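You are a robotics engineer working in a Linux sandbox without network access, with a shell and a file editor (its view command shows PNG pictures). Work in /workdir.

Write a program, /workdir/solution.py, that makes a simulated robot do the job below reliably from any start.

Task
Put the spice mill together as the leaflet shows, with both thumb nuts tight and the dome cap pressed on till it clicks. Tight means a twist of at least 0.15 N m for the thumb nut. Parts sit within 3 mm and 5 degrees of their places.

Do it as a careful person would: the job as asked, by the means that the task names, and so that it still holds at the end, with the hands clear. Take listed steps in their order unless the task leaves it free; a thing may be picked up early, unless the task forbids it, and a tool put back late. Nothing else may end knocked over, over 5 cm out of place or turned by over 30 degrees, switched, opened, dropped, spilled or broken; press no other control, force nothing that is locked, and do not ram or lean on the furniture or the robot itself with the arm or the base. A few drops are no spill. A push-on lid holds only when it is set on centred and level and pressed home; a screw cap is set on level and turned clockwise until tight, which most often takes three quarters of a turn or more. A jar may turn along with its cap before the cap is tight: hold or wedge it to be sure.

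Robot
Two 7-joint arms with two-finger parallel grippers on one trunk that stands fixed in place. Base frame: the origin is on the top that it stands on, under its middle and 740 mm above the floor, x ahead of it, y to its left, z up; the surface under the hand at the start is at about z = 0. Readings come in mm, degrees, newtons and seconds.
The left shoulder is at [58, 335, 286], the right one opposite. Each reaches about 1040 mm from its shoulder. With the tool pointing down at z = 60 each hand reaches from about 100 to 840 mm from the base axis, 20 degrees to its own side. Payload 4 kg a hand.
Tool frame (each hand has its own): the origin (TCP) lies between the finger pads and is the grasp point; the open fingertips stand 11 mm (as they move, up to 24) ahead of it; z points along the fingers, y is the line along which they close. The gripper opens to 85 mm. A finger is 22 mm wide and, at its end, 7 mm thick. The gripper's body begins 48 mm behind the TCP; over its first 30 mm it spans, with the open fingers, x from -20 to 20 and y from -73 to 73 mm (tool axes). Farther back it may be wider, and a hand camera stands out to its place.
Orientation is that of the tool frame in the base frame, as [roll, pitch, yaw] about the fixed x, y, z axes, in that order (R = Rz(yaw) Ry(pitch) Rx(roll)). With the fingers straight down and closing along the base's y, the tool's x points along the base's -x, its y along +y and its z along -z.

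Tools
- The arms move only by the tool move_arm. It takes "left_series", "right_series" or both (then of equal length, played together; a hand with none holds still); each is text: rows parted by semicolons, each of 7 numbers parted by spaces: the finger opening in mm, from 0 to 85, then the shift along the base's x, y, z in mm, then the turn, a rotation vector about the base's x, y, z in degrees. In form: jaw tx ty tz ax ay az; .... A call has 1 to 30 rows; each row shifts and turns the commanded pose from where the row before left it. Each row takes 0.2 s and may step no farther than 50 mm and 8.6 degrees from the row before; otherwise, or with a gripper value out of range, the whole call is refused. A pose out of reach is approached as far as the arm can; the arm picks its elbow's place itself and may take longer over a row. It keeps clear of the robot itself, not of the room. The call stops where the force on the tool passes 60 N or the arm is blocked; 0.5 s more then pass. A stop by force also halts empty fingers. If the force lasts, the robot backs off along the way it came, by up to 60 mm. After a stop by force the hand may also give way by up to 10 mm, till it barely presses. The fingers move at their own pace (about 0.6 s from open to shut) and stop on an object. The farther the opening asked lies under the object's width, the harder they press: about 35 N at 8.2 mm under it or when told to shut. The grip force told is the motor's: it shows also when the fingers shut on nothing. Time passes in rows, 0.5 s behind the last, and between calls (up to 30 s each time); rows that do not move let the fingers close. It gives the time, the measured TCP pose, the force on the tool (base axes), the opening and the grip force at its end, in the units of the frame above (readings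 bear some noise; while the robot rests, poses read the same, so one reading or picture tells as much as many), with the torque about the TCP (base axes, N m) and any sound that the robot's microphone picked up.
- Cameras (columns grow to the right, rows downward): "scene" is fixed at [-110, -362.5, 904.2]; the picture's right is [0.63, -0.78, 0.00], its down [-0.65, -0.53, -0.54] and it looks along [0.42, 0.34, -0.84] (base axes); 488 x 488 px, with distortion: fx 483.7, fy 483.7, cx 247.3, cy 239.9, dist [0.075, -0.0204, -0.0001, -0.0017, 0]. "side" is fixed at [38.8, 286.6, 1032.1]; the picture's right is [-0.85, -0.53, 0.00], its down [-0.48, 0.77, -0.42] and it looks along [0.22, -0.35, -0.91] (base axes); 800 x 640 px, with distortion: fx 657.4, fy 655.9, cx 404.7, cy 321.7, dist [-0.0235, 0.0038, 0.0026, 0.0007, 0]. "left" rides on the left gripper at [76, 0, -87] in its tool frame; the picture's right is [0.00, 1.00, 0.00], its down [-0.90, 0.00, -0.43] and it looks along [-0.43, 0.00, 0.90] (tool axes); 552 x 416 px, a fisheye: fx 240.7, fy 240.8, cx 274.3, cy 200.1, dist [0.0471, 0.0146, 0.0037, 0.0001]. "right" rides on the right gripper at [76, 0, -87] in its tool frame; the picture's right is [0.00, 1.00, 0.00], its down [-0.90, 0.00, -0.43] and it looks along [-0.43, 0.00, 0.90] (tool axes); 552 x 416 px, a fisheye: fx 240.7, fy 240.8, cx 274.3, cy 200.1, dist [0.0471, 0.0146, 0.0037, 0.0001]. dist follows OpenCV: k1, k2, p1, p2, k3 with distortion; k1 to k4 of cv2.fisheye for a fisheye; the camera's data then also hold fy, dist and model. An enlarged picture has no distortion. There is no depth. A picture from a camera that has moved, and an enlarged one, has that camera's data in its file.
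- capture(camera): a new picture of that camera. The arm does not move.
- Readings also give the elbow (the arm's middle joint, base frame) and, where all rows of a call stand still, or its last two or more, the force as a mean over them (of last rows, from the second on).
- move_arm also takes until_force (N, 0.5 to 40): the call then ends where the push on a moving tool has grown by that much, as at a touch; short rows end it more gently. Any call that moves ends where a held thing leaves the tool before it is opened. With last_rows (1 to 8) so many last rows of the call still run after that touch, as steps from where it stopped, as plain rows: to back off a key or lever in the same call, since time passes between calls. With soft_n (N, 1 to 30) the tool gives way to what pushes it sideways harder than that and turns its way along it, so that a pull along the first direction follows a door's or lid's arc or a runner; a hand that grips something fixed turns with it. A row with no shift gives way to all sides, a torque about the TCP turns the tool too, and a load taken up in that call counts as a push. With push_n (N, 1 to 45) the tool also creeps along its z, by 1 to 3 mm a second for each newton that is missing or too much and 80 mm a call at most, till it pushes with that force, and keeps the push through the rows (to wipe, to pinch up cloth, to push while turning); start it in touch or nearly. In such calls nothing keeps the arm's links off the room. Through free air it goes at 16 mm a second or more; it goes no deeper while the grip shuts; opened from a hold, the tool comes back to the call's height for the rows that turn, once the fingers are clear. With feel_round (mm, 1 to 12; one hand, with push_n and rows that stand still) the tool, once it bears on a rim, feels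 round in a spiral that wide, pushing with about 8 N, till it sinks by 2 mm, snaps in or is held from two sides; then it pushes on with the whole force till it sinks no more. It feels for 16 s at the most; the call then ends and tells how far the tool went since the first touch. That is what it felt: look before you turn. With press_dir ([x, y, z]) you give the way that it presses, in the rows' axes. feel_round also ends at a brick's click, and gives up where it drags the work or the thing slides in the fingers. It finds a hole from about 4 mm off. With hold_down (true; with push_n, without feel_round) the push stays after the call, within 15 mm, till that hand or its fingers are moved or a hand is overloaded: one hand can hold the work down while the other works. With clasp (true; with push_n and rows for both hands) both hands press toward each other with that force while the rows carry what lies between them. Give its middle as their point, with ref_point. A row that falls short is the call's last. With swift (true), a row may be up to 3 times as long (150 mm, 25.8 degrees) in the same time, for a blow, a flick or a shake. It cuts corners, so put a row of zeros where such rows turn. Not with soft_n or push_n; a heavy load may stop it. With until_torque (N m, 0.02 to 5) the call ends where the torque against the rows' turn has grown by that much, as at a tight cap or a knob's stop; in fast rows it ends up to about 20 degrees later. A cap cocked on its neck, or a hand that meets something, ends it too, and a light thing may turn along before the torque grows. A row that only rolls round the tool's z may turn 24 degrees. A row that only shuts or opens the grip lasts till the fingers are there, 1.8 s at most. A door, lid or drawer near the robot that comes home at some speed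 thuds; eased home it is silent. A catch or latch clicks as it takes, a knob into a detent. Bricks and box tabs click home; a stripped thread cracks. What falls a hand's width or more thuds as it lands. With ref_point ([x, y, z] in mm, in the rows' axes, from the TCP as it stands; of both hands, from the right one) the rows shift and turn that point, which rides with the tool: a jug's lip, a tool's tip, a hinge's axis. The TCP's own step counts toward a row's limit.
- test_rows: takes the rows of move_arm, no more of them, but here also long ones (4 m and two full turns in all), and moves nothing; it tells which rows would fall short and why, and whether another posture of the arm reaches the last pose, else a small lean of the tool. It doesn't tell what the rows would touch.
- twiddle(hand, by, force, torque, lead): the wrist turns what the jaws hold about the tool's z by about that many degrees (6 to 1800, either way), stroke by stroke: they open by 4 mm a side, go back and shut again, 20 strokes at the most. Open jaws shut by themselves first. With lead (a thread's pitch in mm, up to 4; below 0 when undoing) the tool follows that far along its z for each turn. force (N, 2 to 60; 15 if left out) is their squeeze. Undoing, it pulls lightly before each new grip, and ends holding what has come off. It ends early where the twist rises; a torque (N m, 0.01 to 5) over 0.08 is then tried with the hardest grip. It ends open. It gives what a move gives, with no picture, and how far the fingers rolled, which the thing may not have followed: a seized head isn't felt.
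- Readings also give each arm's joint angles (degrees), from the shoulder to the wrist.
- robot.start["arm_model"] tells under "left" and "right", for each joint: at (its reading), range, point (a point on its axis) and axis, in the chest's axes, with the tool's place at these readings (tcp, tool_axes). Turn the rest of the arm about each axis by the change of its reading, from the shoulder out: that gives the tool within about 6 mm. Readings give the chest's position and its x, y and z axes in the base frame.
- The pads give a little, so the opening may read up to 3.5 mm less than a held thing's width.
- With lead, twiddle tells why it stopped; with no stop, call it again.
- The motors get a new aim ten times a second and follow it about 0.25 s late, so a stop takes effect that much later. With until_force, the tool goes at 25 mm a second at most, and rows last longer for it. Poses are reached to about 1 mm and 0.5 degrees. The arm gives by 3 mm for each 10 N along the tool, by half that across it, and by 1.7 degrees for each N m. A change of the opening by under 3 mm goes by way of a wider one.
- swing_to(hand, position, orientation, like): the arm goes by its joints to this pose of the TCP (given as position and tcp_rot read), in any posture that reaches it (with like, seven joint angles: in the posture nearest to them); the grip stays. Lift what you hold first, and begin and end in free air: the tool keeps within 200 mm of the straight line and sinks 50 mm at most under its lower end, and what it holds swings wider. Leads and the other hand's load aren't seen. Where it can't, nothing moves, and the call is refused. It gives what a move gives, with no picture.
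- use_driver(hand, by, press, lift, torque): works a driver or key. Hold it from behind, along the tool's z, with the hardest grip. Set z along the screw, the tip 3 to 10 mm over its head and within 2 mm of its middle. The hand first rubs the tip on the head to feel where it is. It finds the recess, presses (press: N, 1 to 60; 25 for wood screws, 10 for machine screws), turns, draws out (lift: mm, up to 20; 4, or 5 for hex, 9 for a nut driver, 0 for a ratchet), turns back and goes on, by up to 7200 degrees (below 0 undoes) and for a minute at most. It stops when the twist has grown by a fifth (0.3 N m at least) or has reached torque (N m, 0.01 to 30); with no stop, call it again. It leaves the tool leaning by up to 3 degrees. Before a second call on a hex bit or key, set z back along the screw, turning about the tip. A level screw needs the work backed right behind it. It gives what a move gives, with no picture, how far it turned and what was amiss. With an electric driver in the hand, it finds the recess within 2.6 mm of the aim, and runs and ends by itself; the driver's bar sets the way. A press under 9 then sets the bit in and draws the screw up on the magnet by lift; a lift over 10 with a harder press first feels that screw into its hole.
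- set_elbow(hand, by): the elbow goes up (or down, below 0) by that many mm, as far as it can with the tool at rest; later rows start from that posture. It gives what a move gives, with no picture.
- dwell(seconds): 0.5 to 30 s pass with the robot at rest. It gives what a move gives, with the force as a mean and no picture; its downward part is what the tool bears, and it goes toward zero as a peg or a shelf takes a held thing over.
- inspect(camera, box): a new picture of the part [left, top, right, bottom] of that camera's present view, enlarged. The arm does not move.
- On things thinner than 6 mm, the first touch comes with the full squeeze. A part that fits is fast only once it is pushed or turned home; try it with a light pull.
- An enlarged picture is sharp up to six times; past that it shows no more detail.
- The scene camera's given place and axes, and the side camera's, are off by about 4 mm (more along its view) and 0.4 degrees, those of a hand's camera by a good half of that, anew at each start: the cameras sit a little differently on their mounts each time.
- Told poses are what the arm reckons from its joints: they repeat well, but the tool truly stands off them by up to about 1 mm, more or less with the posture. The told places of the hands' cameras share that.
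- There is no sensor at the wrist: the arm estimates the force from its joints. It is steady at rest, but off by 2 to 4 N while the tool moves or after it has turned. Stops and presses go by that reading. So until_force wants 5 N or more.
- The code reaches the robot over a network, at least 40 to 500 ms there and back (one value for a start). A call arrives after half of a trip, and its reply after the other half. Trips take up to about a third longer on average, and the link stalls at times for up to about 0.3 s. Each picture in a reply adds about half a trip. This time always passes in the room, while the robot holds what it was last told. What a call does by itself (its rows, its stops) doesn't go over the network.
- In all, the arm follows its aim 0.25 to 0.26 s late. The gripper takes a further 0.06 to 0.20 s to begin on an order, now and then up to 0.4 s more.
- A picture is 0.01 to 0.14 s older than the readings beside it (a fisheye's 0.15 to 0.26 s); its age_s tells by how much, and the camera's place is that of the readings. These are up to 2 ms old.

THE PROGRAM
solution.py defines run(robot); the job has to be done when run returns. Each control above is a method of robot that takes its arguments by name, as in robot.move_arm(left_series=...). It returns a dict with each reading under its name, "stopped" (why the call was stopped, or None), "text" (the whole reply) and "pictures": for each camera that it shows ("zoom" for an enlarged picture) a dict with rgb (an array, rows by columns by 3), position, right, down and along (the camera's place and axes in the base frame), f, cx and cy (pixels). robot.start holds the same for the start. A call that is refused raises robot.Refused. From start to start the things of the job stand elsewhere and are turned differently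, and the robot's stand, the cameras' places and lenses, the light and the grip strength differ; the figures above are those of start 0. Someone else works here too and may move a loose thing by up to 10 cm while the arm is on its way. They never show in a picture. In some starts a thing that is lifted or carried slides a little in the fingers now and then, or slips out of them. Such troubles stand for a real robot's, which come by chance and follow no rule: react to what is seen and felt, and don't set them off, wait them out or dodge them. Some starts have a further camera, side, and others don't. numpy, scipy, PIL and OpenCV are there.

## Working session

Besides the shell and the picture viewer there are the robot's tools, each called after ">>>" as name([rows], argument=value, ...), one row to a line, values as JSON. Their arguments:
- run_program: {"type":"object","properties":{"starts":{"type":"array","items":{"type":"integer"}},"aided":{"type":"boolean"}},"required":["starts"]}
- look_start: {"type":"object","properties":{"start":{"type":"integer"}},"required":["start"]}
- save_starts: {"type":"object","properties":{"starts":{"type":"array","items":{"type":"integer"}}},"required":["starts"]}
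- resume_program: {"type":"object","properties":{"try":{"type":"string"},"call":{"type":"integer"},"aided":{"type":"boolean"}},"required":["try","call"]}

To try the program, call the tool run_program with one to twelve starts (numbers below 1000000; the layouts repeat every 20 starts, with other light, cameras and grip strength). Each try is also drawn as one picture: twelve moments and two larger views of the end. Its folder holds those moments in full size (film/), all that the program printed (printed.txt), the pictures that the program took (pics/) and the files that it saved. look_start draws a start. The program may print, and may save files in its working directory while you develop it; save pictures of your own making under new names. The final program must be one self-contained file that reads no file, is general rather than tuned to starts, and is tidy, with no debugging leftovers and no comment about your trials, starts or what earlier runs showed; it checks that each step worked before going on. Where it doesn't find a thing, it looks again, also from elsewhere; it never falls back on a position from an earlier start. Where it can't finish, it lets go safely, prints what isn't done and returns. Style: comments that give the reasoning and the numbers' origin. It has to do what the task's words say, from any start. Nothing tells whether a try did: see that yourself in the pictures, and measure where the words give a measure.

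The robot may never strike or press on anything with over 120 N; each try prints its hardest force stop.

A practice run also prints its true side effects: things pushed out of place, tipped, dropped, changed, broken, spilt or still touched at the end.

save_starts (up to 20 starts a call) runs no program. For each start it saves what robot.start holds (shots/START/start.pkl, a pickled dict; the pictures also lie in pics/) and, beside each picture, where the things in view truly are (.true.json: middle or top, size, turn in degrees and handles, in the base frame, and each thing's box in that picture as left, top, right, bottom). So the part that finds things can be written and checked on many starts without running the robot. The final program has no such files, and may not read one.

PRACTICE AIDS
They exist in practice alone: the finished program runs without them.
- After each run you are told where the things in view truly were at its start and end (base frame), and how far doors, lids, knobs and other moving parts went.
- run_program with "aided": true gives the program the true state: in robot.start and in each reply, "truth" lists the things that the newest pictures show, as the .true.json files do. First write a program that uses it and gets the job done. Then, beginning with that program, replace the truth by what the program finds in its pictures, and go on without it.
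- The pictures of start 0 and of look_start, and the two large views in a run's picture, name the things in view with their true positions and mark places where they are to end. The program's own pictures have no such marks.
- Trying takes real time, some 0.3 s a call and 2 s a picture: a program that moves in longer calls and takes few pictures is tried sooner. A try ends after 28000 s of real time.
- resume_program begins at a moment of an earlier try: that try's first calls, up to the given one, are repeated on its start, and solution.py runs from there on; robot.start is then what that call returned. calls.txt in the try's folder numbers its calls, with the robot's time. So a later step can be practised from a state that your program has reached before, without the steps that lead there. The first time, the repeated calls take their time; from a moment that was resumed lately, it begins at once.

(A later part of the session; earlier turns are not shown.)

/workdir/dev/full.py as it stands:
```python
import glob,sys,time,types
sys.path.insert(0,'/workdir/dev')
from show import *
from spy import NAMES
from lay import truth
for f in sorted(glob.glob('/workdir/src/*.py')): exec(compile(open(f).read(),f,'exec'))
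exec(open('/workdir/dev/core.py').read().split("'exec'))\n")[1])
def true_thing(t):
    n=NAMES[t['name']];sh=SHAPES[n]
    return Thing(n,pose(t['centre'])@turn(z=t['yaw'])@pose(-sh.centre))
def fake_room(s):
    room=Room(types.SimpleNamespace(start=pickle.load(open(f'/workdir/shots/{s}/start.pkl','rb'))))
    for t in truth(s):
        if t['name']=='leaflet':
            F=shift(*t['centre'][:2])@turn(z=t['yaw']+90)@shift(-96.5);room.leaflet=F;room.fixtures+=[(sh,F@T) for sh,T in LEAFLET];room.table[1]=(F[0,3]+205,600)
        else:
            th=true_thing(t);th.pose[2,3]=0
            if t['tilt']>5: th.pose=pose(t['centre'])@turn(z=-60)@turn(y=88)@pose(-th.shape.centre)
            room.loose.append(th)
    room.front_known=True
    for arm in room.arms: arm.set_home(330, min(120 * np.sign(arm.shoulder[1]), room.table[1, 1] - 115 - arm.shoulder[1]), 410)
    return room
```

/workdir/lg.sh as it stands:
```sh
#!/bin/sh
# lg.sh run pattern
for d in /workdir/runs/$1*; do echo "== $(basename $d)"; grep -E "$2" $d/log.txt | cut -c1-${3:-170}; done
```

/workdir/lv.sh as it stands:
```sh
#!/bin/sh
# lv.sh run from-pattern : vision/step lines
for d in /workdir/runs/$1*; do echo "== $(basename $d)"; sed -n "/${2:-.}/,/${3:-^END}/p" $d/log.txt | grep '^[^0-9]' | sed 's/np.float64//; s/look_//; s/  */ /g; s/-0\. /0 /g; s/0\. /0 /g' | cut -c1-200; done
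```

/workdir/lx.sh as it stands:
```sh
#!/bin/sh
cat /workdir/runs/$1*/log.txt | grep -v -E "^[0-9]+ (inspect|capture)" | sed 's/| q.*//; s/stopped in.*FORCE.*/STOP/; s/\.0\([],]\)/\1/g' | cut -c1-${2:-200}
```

```bash
cd /workdir; ./lg.sh 032 "STEP|PRINT|CRASH|Error|FINAL|END" 420
```

```text
== 032_start1
STEP get ready 02:28 call 0 cpu 0 t0
STEP look over the table 02:28 call 20 cpu 2 t42
STEP put the drawer in 02:31 call 76 cpu 21 t180
STEP push the drawer home 02:33 call 121 cpu 27 t279
STEP fit the grinding ring 02:34 call 131 cpu 28 t305
STEP fit the spindle 02:35 call 153 cpu 30 t348
STEP fit the hopper 02:36 call 178 cpu 32 t405
STEP fit the bridge 02:37 call 203 cpu 34 t471
STEP put the first thumb nut on 02:39 call 225 cpu 36 t521
PRINT Trying to put the first thumb nut on: the nut slipped out of the fingers.
STEP put the first thumb nut on 02:39 call 235 cpu 37 t546
STEP tighten the first thumb nut 02:40 call 256 cpu 38 t582
STEP put the second thumb nut on 02:45 call 283 cpu 40 t819
STEP tighten the second thumb nut 02:46 call 309 cpu 42 t864
STEP fit the collar 02:52 call 336 cpu 43 t1095
PRINT Trying to fit the collar: the collar isn't where it was.
STEP fit the collar 02:52 call 343 cpu 44 t1117
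STEP fit the crank 02:53 call 373 cpu 47 t1176
STEP put the dome cap on 02:54 call 400 cpu 49 t1231
STEP press the dome cap home 02:55 call 422 cpu 51 t1272
PRINT The mill is put together.
FINAL [('drawer', [0, -19, 30], 0, 0), ('ring', [1, -1, 62], 134, 0), ('spindle', [0, 0, 101], 90, 1), ('hopper', [1, 0, 82], 177, 0), ('bridge', [0, 0, 109], -1, 0), ('collar', [1, 0, 125], 24, 0), ('crank', [36, 1, 154], 0, 4), ('nut', [42, -1, 121], 130, 0), ('nut', [-42, -1, 121], -5, 0), ('cap', [1, 0, 155], -11, 1)]
END cpu 51
== 032_start14
STEP get ready 02:28 call 0 cpu 0 t0
STEP look over the table 02:28 call 20 cpu 2 t41
STEP put the drawer in 02:30 call 60 cpu 21 t127
STEP push the drawer home 02:32 call 90 cpu 24 t184
STEP fit the grinding ring 02:32 call 98 cpu 25 t201
STEP fit the spindle 02:33 call 120 cpu 27 t242
STEP fit the hopper 02:34 call 146 cpu 29 t296
STEP fit the bridge 02:35 call 170 cpu 31 t351
PRINT Trying to fit the bridge: the bridge slipped out of the fingers.
STEP fit the bridge 02:36 call 183 cpu 33 t384
STEP put the first thumb nut on 02:37 call 213 cpu 35 t448
STEP tighten the first thumb nut 02:38 call 236 cpu 37 t492
STEP put the second thumb nut on 02:44 call 275 cpu 39 t778
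STEP tighten the second thumb nut 02:45 call 301 cpu 41 t830
STEP fit the collar 02:52 call 338 cpu 42 t1111
STEP fit the crank 02:53 call 363 cpu 44 t1166
STEP put the dome cap on 02:54 call 391 cpu 46 t1224
STEP press the dome cap home 02:55 call 428 cpu 48 t1288
PRINT The mill is put together.
FINAL [('drawer', [-1, -19, 30], 0, 0), ('ring', [1, 0, 62], -129, 0), ('spindle', [1, 0, 101], -90, 1), ('hopper', [1, 1, 82], -75, 0), ('bridge', [1, 0, 109], 179, 0), ('collar', [2, 1, 125], 108, 0), ('crank', [36, 0, 154], 0, 4), ('nut', [-42, 1, 121], 105, 0), ('nut', [43, 0, 121], 33, 0), ('cap', [3, 1, 155], -153, 1)]
END cpu 48
== 032_start18
STEP get ready 02:28 call 0 cpu 0 t0
STEP look over the table 02:28 call 20 cpu 2 t41
STEP put the drawer in 02:29 call 43 cpu 13 t80
STEP push the drawer home 02:31 call 76 cpu 16 t152
STEP fit the grinding ring 02:32 call 87 cpu 17 t180
STEP fit the spindle 02:33 call 113 cpu 19 t224
STEP fit the hopper 02:34 call 149 cpu 23 t282
STEP fit the bridge 02:35 call 176 cpu 25 t346
PRINT Trying to fit the bridge: the bridge slipped out of the fingers.
STEP fit the bridge 02:36 call 189 cpu 26 t380
PRINT Trying to fit the bridge: the bridge slipped out of the fingers.
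STEP fit the bridge 02:36 call 204 cpu 27 t412
PRINT Trying to fit the bridge: the bridge slipped out of the fingers.
CRASH Traceback (most recent call last):
    do_steps(Room(robot), STEPS)
    if S[k]>3 or S['robot'].n>900: raise RuntimeError('dev stop')
RuntimeError: dev stop
FINAL [('drawer', [-1, -20, 30], 0, 0), ('ring', [0, 0, 62], 85, 0), ('spindle', [0, 0, 100], -8, 0), ('hopper', [-1, 0, 82], -41, 0), ('bridge', [-264, 98, 5], 37, 180), ('collar', [-6, 100, 11], -58, 0), ('crank', [106, -207, 19], -75, 0), ('nut', [168, -250, 7], -82, 0), ('nut', [317, -39, 7], -11, 0), ('cap', [103, 80, 9], -145, 0)]
END cpu 29
== 032_start4
STEP get ready 02:28 call 0 cpu 0 t0
STEP look over the table 02:28 call 20 cpu 2 t38
STEP put the drawer in 02:30 call 65 cpu 22 t120
PRINT Trying to put the drawer in: there is no room in front of the box.
STEP put the drawer in 02:31 call 68 cpu 29 t131
PRINT Trying to put the drawer in: there is no room in front of the box.
STEP put the drawer in 02:31 call 68 cpu 35 t131
PRINT Trying to put the drawer in: there is no room in front of the box.
CRASH Traceback (most recent call last):
    do_steps(Room(robot), STEPS)
    if S[k]>3 or S['robot'].n>900: raise RuntimeError('dev stop')
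RuntimeError: dev stop
FINAL [('drawer', [133, -147, 18], -141, 0), ('ring', [-223, 74, 10], -99, 0), ('spindle', [-107, -42, 15], -92, 88), ('hopper', [-63, -210, 22], 79, 0), ('bridge', [-278, 43, 5], -92, 0), ('collar', [5, -142, 11], 115, 0), ('crank', [178, 16, 19], 110, 0), ('nut', [35, 100, 7], -180, 0), ('nut', [317, -122, 7], 104, 0), ('cap', [124, 31, 9], -94, 0)]
END cpu 42
```

```bash
cd /workdir && cat runs/032_start18/log.txt | grep -v -E "^[0-9]+ (inspect|capture)" | sed 's/| q.*//' | sed -n '/STEP fit the bridge/,/CRASH/p' | cut -c1-200; ./lx.sh 032_start14 220 | grep -B4 slipped;  ./lx.sh 032_start1/ 220 | grep -B4 slipped; grep -B4 slipped runs/032_start1/log.txt | cut -c1-200;grep -h " tw " runs/032_start{1,14}/log.txt | sed 's/| q.*//; s/lead.*Mz/ /' 
```

```text
STEP fit the bridge 02:35 call 176 cpu 25 t346
  PLAN bridge [522.43 442.35   4.6 ] ('left', np.float64(5.0), 'tilt', 0, 'grip', np.int64(0)) 0.5s
177 mo r  t354 389.1,-450.5,410 -180,-0.2,-20 F0.6,-0.5,-1.2 Mz-0.13 w67.7/0  
178 mo l  t358 455.6,476.4,198.4 179.8,0.2,-28.4 F-1.1,0.4,2.8 Mz-0.11 w85.1/0  
179 mo l until_force=12.0 t362 456.1,476.4,116.8 179.8,0.1,-28.4 F-0.1,-1.1,-0.4 Mz0.12 w85.1/0  
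  REC look_down_at bridge 1.09 [ 0.8   0.45 -0.  ] err[ 0.2 -0.2 -0.4] yaw-28 tilt0
181 mo l until_force=12.0 t368 523.7,442.8,47.8 179.8,0.1,-28.4 F0.7,1.4,1.1 Mz0.01 w28.9/0  
  FIT look_again_at bridge 1 0.94 [ 0.14 -0.06 -0.  ] [-0. -0. -0.] err[ 0.4 -0.3 -0.4] yaw-28 tilt0
  FIT look_again_at bridge 2 0.98 [-0.16  0.08 -0.45] [-0.  0.  0.] err[ 0.2 -0.2 -0.8] yaw-28 tilt0
183 mo l  t369 523.5,442.9,47.9 179.8,0.1,-28.3 F0.3,1.6,1.2 Mz0.07 w28.9/0  
184 mo l until_force=9.0 t371 523.2,442.7,25.9 179.8,0.1,-28.3 F-0.5,0.3,-1.3 Mz-0.04 w28.9/0  
185 mo l  t372 523.3,442.7,26 179.8,0.1,-28.3 F-0.4,0.3,-0.9 Mz-0.07 w18.1/32  
186 mo l  t374 523.3,443.2,61.2 179.8,0.1,-28.3 F-0.1,-1.1,-4.1 Mz-0.09 w18.1/32  
187 mo l  t376 502.2,354.8,139.2 -180,0,-44.8 F0.8,0.2,-1.4 Mz0 w0/26 stopped in row 7 (left hand): the held thing left the tool; the commanded pose is now the measured one 
PRINT Trying to fit the bridge: the bridge slipped out of the fingers.
> recover
188 mo l  t378 502.4,355.1,139.2 180,-0.1,-44.7 F0.3,-0.4,-1.5 Mz0.05 w4.1/0  
189 mo l  t380 502.5,355.2,219.8 180,-0.1,-44.7 F0.3,-0.4,-3.3 Mz-0.19 w4.1/0  
STEP fit the bridge 02:36 call 189 cpu 26 t380
> survey bridge
190 mo l until_force=12.0 t385 502.3,354.6,320.7 179.8,-0.1,0 F-0.6,-0.3,1 Mz-0.02 w85.1/0  
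  ID [548.75 478.75] 53.75 True 0.96 bridge 0 0.6s err[ 0.2 -1.  -0.4] yaw-52 tilt180
  PLAN bridge [549.23 474.96   4.6 ] ('left', np.float64(5.5), 'tilt', 0, 'grip', np.int64(0)) 0.1s
193 mo l  t389 502.4,533.5,199 -179.9,-0.2,-52.2 F-0.2,-0.1,2.8 Mz0.15 w85.1/0  
194 mo l until_force=12.0 t393 502.4,533.4,116.4 -179.9,-0.1,-52.1 F0,0.8,0.3 Mz-0.03 w85.1/0  
  REC look_down_at bridge 1.10 [ 0.17  0.49 -0.  ] err[ 0.4 -0.5 -0.4] yaw-52 tilt180
196 mo l until_force=12.0 t399 549.3,476,47.3 180,-0.1,-52.2 F0,-0.5,-1.2 Mz0.24 w27.8/0  
  FIT look_again_at bridge 1 0.94 [-0.22 -0.08 -0.  ] [-0.  -0.  -0.1] err[ 0.2 -0.6 -0.4] yaw-52 tilt180
  FIT look_again_at bridge 2 0.95 [ 0.1   0.05 -0.14] [-0. -0.  0.] err[ 0.3 -0.6 -0.5] yaw-52 tilt180
198 mo l  t400 549.2,476,47.5 180,-0.1,-52.2 F0,-0.4,-1.4 Mz0.21 w27.8/0  
199 mo l until_force=9.0 t402 549,476.3,25.6 180,-0.1,-52.2 F0.9,-0.4,2.2 Mz0.03 w27.8/0  
200 mo l  t404 549.2,476.3,25.8 180,-0.1,-52.2 F1,-0.7,2 Mz-0.03 w18.1/32  
201 mo l  t405 548.7,476.6,61.4 180,-0.2,-52.2 F-0.7,-1.6,-1.2 Mz-0.21 w18.1/32  
202 mo l  t408 500.2,318.7,132.2 180,0,-68 F0.5,0.8,0.1 Mz-0.1 w0/26 heard: thud / stopped in row 11 (left hand): the held thing left the tool; the commanded pose is now the measured one 
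PRINT Trying to fit the bridge: the bridge slipped out of the fingers.
> recover
203 mo l  t409 500.4,319.7,133 180,0,-67.9 F-0.4,-0.1,0.1 Mz-0.16 w4.1/0  
204 mo l  t412 501.1,319.3,221.4 -179.9,-0.1,-67.9 F-1.1,-0.1,-0.2 Mz-0.24 w4.1/0  
STEP fit the bridge 02:36 call 204 cpu 27 t412
> survey bridge
205 mo l until_force=12.0 t417 500.3,319.1,321.8 -179.6,-0.1,0 F0.9,-1,-0.3 Mz0.1 w85.1/0  
  ID [502.5 390. ] 55.0 True 1.0 bridge 0 0.6s err[-0.1 -0.6 -0.4] yaw-54 tilt0
  PLAN bridge [501.89 387.39   4.6 ] ('left', np.float64(7.0), 'tilt', 0, 'grip', np.int64(0)) 0.1s
208 mo l  t422 548,328.7,200.5 -180,0,126.5 F0,2.3,1.5 Mz0.36 w85.1/0  
209 mo l until_force=12.0 t424 548.9,329,187.4 -180,0,126.4 F0.1,1.4,-0.5 Mz-0.1 w85.1/0  
  REC look_down_at bridge 1.09 [ 0.65  0.31 -0.  ] err[ 0.5 -0.3 -0.4] yaw-54 tilt0
211 mo l until_force=12.0 t432 502,389.2,49.9 -180,0,126.4 F0.5,-0.6,0.6 Mz0.06 w28.5/0  
  FIT look_again_at bridge 1 0.98 [-0.54  0.15 -0.  ] [0. 0. 0.] err[ 0.  -0.1 -0.4] yaw-54 tilt0
  FIT look_again_at bridge 2 0.98 [ 0.32 -0.18 -0.72] [-0. -0.  0.] err[ 0.3 -0.3 -1.1] yaw-54 tilt0
213 mo l  t433 501.9,389.2,49.8 -180,0,126.5 F0.4,-0.6,0.5 Mz0.07 w28.5/0  
214 mo l until_force=9.0 t435 502.2,389.2,26.6 -180,0,126.5 F0.3,0,-0.2 Mz-0.02 w28.5/0  
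215 mo l  t436 502.2,389.1,26.8 -180,0,126.5 F0.5,-0.2,-0.5 Mz-0.13 w18.1/32  
216 mo l  t438 501.8,388.1,62 -180,0,126.5 F-0.1,1.2,-2.3 Mz-0.06 w0/24  
PRINT Trying to fit the bridge: the bridge slipped out of the fingers.
> recover
217 mo l  t439 501.3,388.8,62.3 -180,0,126.5 F0.3,0.8,-1.7 Mz-0.05 w4.1/0  
218 mo l  t443 502.1,389.4,221.6 179.9,0,126.5 F-0.3,-0.5,-2.6 Mz-0.12 w4.1/0  
CRASH Traceback (most recent call last):
178 mo l until_force=9.0 t375 440.7,202.8,24.9 179.9,-0.1,-71 F-0.9,-1,0.5 Mz0.04 w27.9/0  
179 mo l  t377 440.8,202.8,25 179.9,-0.1,-71 F-1.3,-1.5,0.1 Mz0.05 w18.1/26  
180 mo l  t378 440.8,202.6,60.9 179.9,-0.1,-70.9 F-0.5,-2.3,-2.8 Mz-0.02 w18.1/26  
181 mo l  t381 406.6,109.7,139.9 -179.7,0,-92.1 F0.1,-2.7,-1.8 Mz-0.3 w0/20 stopped in row 9 (left hand): the held thing left the tool; the commanded pose is now the measured one 
PRINT Trying to fit the bridge: the bridge slipped out of the fingers.
230 mo l  t535 343.8,-39.5,52.4 -180,0.1,-35 F-1.3,-0.7,-0.1 Mz0.4 w33.6/0  | q 49,40,-6,101,6,39,-22
231 mo l until_force=9.0 t538 343.5,-39.9,27.5 -180,0.1,-35.1 F1.6,0.9,0.8 Mz-0.19 w33.6/0  | q 49,43,-5,102,6,35,-23
232 mo l  t539 343.6,-40.1,27.9 -180,0.1,-35.1 F2,1.3,0.3 Mz-0.19 w23.7/33  | q 49,43,-5,102,6,35,-23
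233 mo l  t541 343.7,-39.8,63 -180,0,-35 F1.8,0.7,-1.1 Mz-0.32 w0/27  | q 48,39,-6,101,6,40,-22
PRINT Trying to put the first thumb nut on: the nut slipped out of the fingers.
262 tw l by=1800 torque=0.22  0.18 w33.9/0 fingers rolled: 970.0 / strokes: 6 
270 tw l by=1800 torque=0.22  0.11 w35.8/0 fingers rolled: 960.0 / strokes: 6 
278 tw l by=1800 torque=0.22  -0.01 w34.6/0 fingers rolled: 241.0 / strokes: 4 / stopped: the twist at the wrist rose to the torque asked for 
279 tw l by=25 torque=0.45  0.03 w34.6/0 fingers rolled: 14.0 / strokes: 2 / stopped: the twist at the wrist rose to the torque asked for 
280 tw l by=25 torque=0.22  -0.01 w34.6/0 fingers rolled: 1.0 / strokes: 2 / stopped: the twist at the wrist rose to the torque asked for 
316 tw l by=1800 torque=0.22  0.24 w34.6/0 fingers rolled: 940.0 / strokes: 6 
323 tw l by=1800 torque=0.22  0.31 w34.6/0 fingers rolled: 940.0 / strokes: 6 
331 tw l by=1800 torque=0.22  0.02 w34.6/0 fingers rolled: 299.0 / strokes: 4 / stopped: the twist at the wrist rose to the torque asked for 
332 tw l by=25 torque=0.45  0.14 w34.6/0 fingers rolled: 14.0 / strokes: 2 / stopped: the twist at the wrist rose to the torque asked for 
333 tw l by=25 torque=0.22  0.09 w34.6/0 fingers rolled: 0.0 / strokes: 2 / stopped: the twist at the wrist rose to the torque asked for 
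246 tw r by=1800 torque=0.22  -0.09 w35.7/0 fingers rolled: 930.0 / strokes: 6 
254 tw r by=1800 torque=0.22  0.08 w35.7/0 fingers rolled: 930.0 / strokes: 6 
262 tw r by=1800 torque=0.22  -0.11 w34.4/0 fingers rolled: 315.0 / strokes: 4 / stopped: the twist at the wrist rose to the torque asked for 
263 tw r by=25 torque=0.45  -0.07 w33.6/0 fingers rolled: 25.0 / strokes: 1 
264 tw r by=25 torque=0.22  -0.2 w35.9/0 fingers rolled: 25.0 / strokes: 1 
270 tw r by=1800 torque=0.22  -0.15 w36.3/0 fingers rolled: 21.0 / strokes: 2 / stopped: the twist at the wrist rose to the torque asked for 
271 tw r by=25 torque=0.45  -0.22 w34/0 fingers rolled: 25.0 / strokes: 1 
272 tw r by=25 torque=0.22  -0.14 w36.3/0 fingers rolled: 14.0 / strokes: 2 / stopped: the twist at the wrist rose to the torque asked for 
309 tw r by=1800 torque=0.22  0.14 w35.3/0 fingers rolled: 940.0 / strokes: 6 
317 tw r by=1800 torque=0.22  -0.1 w34.4/0 fingers rolled: 940.0 / strokes: 6 
325 tw r by=1800 torque=0.22  -0.25 w34.4/0 fingers rolled: 299.0 / strokes: 4 / stopped: the twist at the wrist rose to the torque asked for 
326 tw r by=25 torque=0.45  -0.18 w33.6/0 fingers rolled: 25.0 / strokes: 1 
327 tw r by=25 torque=0.22  -0.1 w35.9/0 fingers rolled: 25.0 / strokes: 1 
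333 tw r by=1800 torque=0.22  0.06 w34.4/0 fingers rolled: 2.0 / strokes: 2 / stopped: the twist at the wrist rose to the torque asked for 
334 tw r by=25 torque=0.45  -0.11 w34/0 fingers rolled: 25.0 / strokes: 1 
335 tw r by=25 torque=0.22  -0.2 w36.3/0 fingers rolled: 14.0 / strokes: 2 / stopped: the twist at the wrist rose to the torque asked for cat: '/workdir/runs/032_start1/*/log.txt': No such file or directory
```

```bash
cd /workdir && ./lv.sh 032_start4 | head -60; grep -h "look_in_hand" runs/032_start18/log.txt | cut -c1-120
```

```text
== 032_start4
STEP get ready 02:28 call 0 cpu 0 t0
 LEAFLET [576.5 -7.5] 0.0 ([579.0, -10.0], 0.0) [-127.5 -635. 690 597.5]
STEP look over the table 02:28 call 20 cpu 2 t38
 ID [313.75 71.25] 168.75 False 0.97 box 0 0.5s err[-0.5 0.1 0 ] yaw-86 tilt0
 ID [438.75 -28.75] 23.75 False 0.78 nut 0 1.4s err[-0.1 0.4 0.1] yaw94 tilt0
 ID [ 375. -122.5] 22.5 False 0.74 cap 0 1.1s err[ 0 0.5 -0.5] yaw180 tilt0
 ID [182.5 -18.75] 21.25 False 0.5 collar 0 2.0s err[0.6 0.2 0.1] yaw29 tilt0
 ID [265. 150.] 90.0 False 0.81 holder 0 1.3s err[-0.9 0.1 0 ] yaw-86 tilt0
 ID [282.5 112.5] 52.5 False 0.38 bridge 0 1.8s err[ -66.4 -174.1 -0.4] yaw-178 tilt0
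 ID [ 363.75 -176.25] 51.25 False 0.93 crank 0 0.8s err[0.7 1. 0.1] yaw24 tilt0
 ID [ 183.75 -156.25] 66.25 False 0.73 drawer 0 0.4s err[ 0.5 -0.3 -0.3] yaw133 tilt0
 ID [385. 223.75] 25.0 False 0.59 ring 0 0.2s err[-0.6 0.9 0.1] yaw175 tilt0
 ID [101.25 46.25] 58.75 False 0.87 hopper 0 0.7s err[ 0.3 -0.3 0.6] yaw-7 tilt0
 ID [191.25 -18.75] 18.75 True 0.52 collar 0 1.9s err[ 0.1 -0.3 0.1] yaw29 tilt0
 ID [291.25 100 ] 40.0 False 0.45 bridge 0 0.9s err[ -63.9 -166.1 -0.4] yaw-178 tilt0
 ID [285. 112.5] 52.5 True 0.53 spindle 88 2.6s err[ 2.9 -0.8 -6. ] yaw-178 tilt88
 ID [183.75 -28.75] 21.25 False 0.47 collar 0 0.8s err[ 0.7 -0.4 0.1] yaw29 tilt0
 ID [332.5 282.5] 35.0 False 0.96 bridge 0 0.3s err[-0.3 0.5 -0.4] yaw-178 tilt0
 ID [283.75 110 ] 50.0 False 0.35 spindle 0 0.5s err[ 10.5 -26.2 39. ] yaw-178 tilt88
 ID [ 232.5 -325. ] 25.0 False 0.82 nut 0 0.3s err[ 0.5 0 0.1] yaw18 tilt0
 ID [197.5 -27.5] 20.0 False 0.46 collar 0 0.4s err[-0.3 0.6 0.1] yaw29 tilt0
 ID [292.5 111.25] 53.75 False 0.32 spindle 0 0.5s err[ 25.1 -22. 39. ] yaw-178 tilt88
STEP put the drawer in 02:30 call 65 cpu 22 t120
> clear_front
 REC find_front box 0.91 [ 0.73 0.88 0 ] err[ 0.2 1. 0 ] yaw-86 tilt0
PRINT Trying to put the drawer in: there is no room in front of the box.
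> recover
STEP put the drawer in 02:31 call 68 cpu 29 t131
> clear_front
PRINT Trying to put the drawer in: there is no room in front of the box.
> recover
STEP put the drawer in 02:31 call 68 cpu 35 t131
> clear_front
PRINT Trying to put the drawer in: there is no room in front of the box.
> recover
CRASH Traceback (most recent call last):
 File "/workdir/dev/harness.py", line 87, in run
 else: real(S['robot'])
 ~~~~^^^^^^^^^^^^
 File "solution.py", line 1836, in run
 do_steps(Room(robot), STEPS)
 ~~~~~~~~^^^^^^^^^^^^^^^^^^^^
 File "solution.py", line 1826, in do_steps
 if not manages(room, *step):
 ~~~~~~~^^^^^^^^^^^^^
 File "solution.py", line 1817, in manages
 step(room, *arguments)
 ~~~~^^^^^^^^^^^^^^^^^^
 File "/workdir/dev/harness.py", line 57, in g
 if S[k]>3 or S['robot'].n>900: raise RuntimeError('dev stop')
 ^^^^^^^^^^^^^^^^^^^^^^^^^^^^^^
RuntimeError: dev stop
FINAL [('drawer', [133, -147, 18], -141, 0), ('ring', [-223, 74, 10], -99, 0), ('spindle', [-107, -42, 15], -92, 88), ('hopper', [-63, -210, 22], 79, 0), ('bridge', [-278, 43, 5], -92, 0), ('collar', 
END cpu 42
  FIT look_in_hand drawer 1 0.71 [ 0.5  -0.11 -0.32] [ 0.1  2.2 -0.2] err[-0.2  0.7  0.9] yaw-90 tilt0
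  FIT look_in_hand ring 1 0.91 [-0.05 -0.    0.1 ] [ 0.1 -0.6  0. ] err[-0.1  0.3 -0.3] yaw-5 tilt0
  FIT look_in_hand ring 1 0.92 [ 0.04  0.01 -0.08] [0.  0.1 0. ] err[-0.3  0.2 -1.1] yaw-5 tilt0
  FIT look_in_hand ring 1 0.93 [0.01 0.01 0.01] [ 0. -0.  0.] err[-0.1  0.2 -0.5] yaw-5 tilt0
  FIT look_in_hand spindle 1 0.51 [-0.03  0.28  1.51] [ 0.3  1.1 -0. ] err[-0.3 -0.5 17.2] yaw-96 tilt0
  FIT look_in_hand spindle 1 0.43 [-0.1   0.38  0.22] [-0.1  1.  -0. ] err[-3.1  0.8 18.7] yaw-96 tilt0
  FIT look_in_hand spindle 1 0.58 [-0.83  0.04  2.09] [ 0.1 -0.5 -0. ] err[ 1.2 -1.2 16.7] yaw-96 tilt0
  FIT look_in_hand spindle 1 0.47 [-0.24  0.16  0.26] [ 0.1  0.7 -0. ] err[-0.5 -0.3 14.4] yaw-96 tilt0
  FIT look_in_hand spindle 1 0.44 [-0.09  0.38  0.4 ] [-0.1 -0.3 -0. ] err[-3.4  1.  14.6] yaw-96 tilt0
  FIT look_in_hand spindle 1 0.57 [-0.9   0.1   1.52] [ 0.1 -1.9 -0. ] err[ 0.6 -0.9 13.2] yaw-96 tilt0
  FIT look_in_hand spindle 1 0.60 [-0.42  0.02  2.52] [-0.   2.5  0. ] err[ 0.2 -0.6  8.2] yaw-96 tilt0
  FIT look_in_hand spindle 1 0.61 [0.52 0.22 0.58] [0.1 0.3 0. ] err[-2.6  0.8 10.4] yaw-96 tilt0
  FIT look_in_hand spindle 1 0.59 [-0.63  0.07  0.77] [ 0.1 -3.3 -0. ] err[ 0.2 -0.6 10. ] yaw-96 tilt0
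  FIT look_in_hand spindle 1 0.79 [-0.68  0.22  1.04] [-0.3  0.1 -0. ] err[-3.9  2.5  8.5] yaw-97 tilt9
  FIT look_in_hand spindle 1 0.75 [0.04 0.4  1.01] [-0.   1.3  0. ] err[-6.6  4.   8.7] yaw-97 tilt9
  FIT look_in_hand spindle 1 0.79 [-0.51  0.1   0.94] [ 0.2 -0.3  0. ] err[-0.1  0.7  9.1] yaw-97 tilt9
  FIT look_in_hand spindle 1 0.80 [-0.69  0.18  0.81] [-0.3 -0.2 -0. ] err[-4.1  2.6  4.7] yaw-97 tilt9
  FIT look_in_hand spindle 1 0.71 [0.08 0.35 1.62] [-0.   0.5  0. ] err[-6.8  4.1  4.1] yaw-97 tilt9
  FIT look_in_hand spindle 1 0.85 [-0.36  0.11  0.65] [ 0.2  1.4 -0. ] err[0.7 0.2 5.6] yaw-97 tilt9
  FIT look_in_hand spindle 1 0.75 [-0.67 -0.02  0.95] [-0.  -0.3 -0. ] err[-4.7  1.8  8.2] yaw-97 tilt9
  FIT look_in_hand spindle 1 0.73 [0.05 0.17 1.19] [0.1 0.6 0. ] err[-7.6  3.4  8.3] yaw-97 tilt9
  FIT look_in_hand spindle 1 0.76 [-0.53 -0.23  1.5 ] [ 0.4  0.2 -0. ] err[-0.3 -0.3  8.2] yaw-97 tilt9
  FIT look_in_hand spindle 1 0.76 [-0.57 -0.04  0.41] [-0.1 -0.5 -0. ] err[-4.8  1.9  4.8] yaw-97 tilt9
  FIT look_in_hand spindle 1 0.72 [-0.27  0.21 -0.78] [0.2 1.1 0.1] err[-7.9  3.5  6.1] yaw-97 tilt9
  FIT look_in_hand spindle 1 0.86 [-0.05 -0.36  2.07] [ 0.3  0.1 -0. ] err[ 0.2 -0.5  3.7] yaw-97 tilt9
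  FIT look_in_hand spindle 1 0.86 [-0.31  0.01  1.73] [ 0.1 -1.3  0. ] err[-0.4 -0.7  1.1] yaw-98 tilt2
  FIT look_in_hand hopper 1 0.95 [-0.5  -0.    0.87] [ 0.  -0.4  0. ] err[-0.   0.  -0.2] yaw-130 tilt0
  FIT look_in_hand hopper 1 0.90 [ 0.01 -0.04  0.04] [0.  0.1 0. ] err[ 0.1 -0.1 -0.8] yaw-130 tilt0
```

```bash
cd /workdir && grep -B1 -E "ID.*(spindle|box)" runs/032_start4/log.txt | grep inspect; cd dev; python rec.py 032_start4 $(grep -B1 -E "ID.*(spindle|box)" ../runs/032_start4/log.txt | grep inspect | awk '{printf "%sf ",$1}' | cut -d' ' -f1-4)
```

```text
25 inspect {'camera': 'right', 'box': [157, 10, 347, 199]}
41 inspect {'camera': 'right', 'box': [215, 92, 317, 195]}
48 inspect {'camera': 'left', 'box': [319, 119, 411, 211]}
56 inspect {'camera': 'right', 'box': [351, 91, 460, 199]}
```

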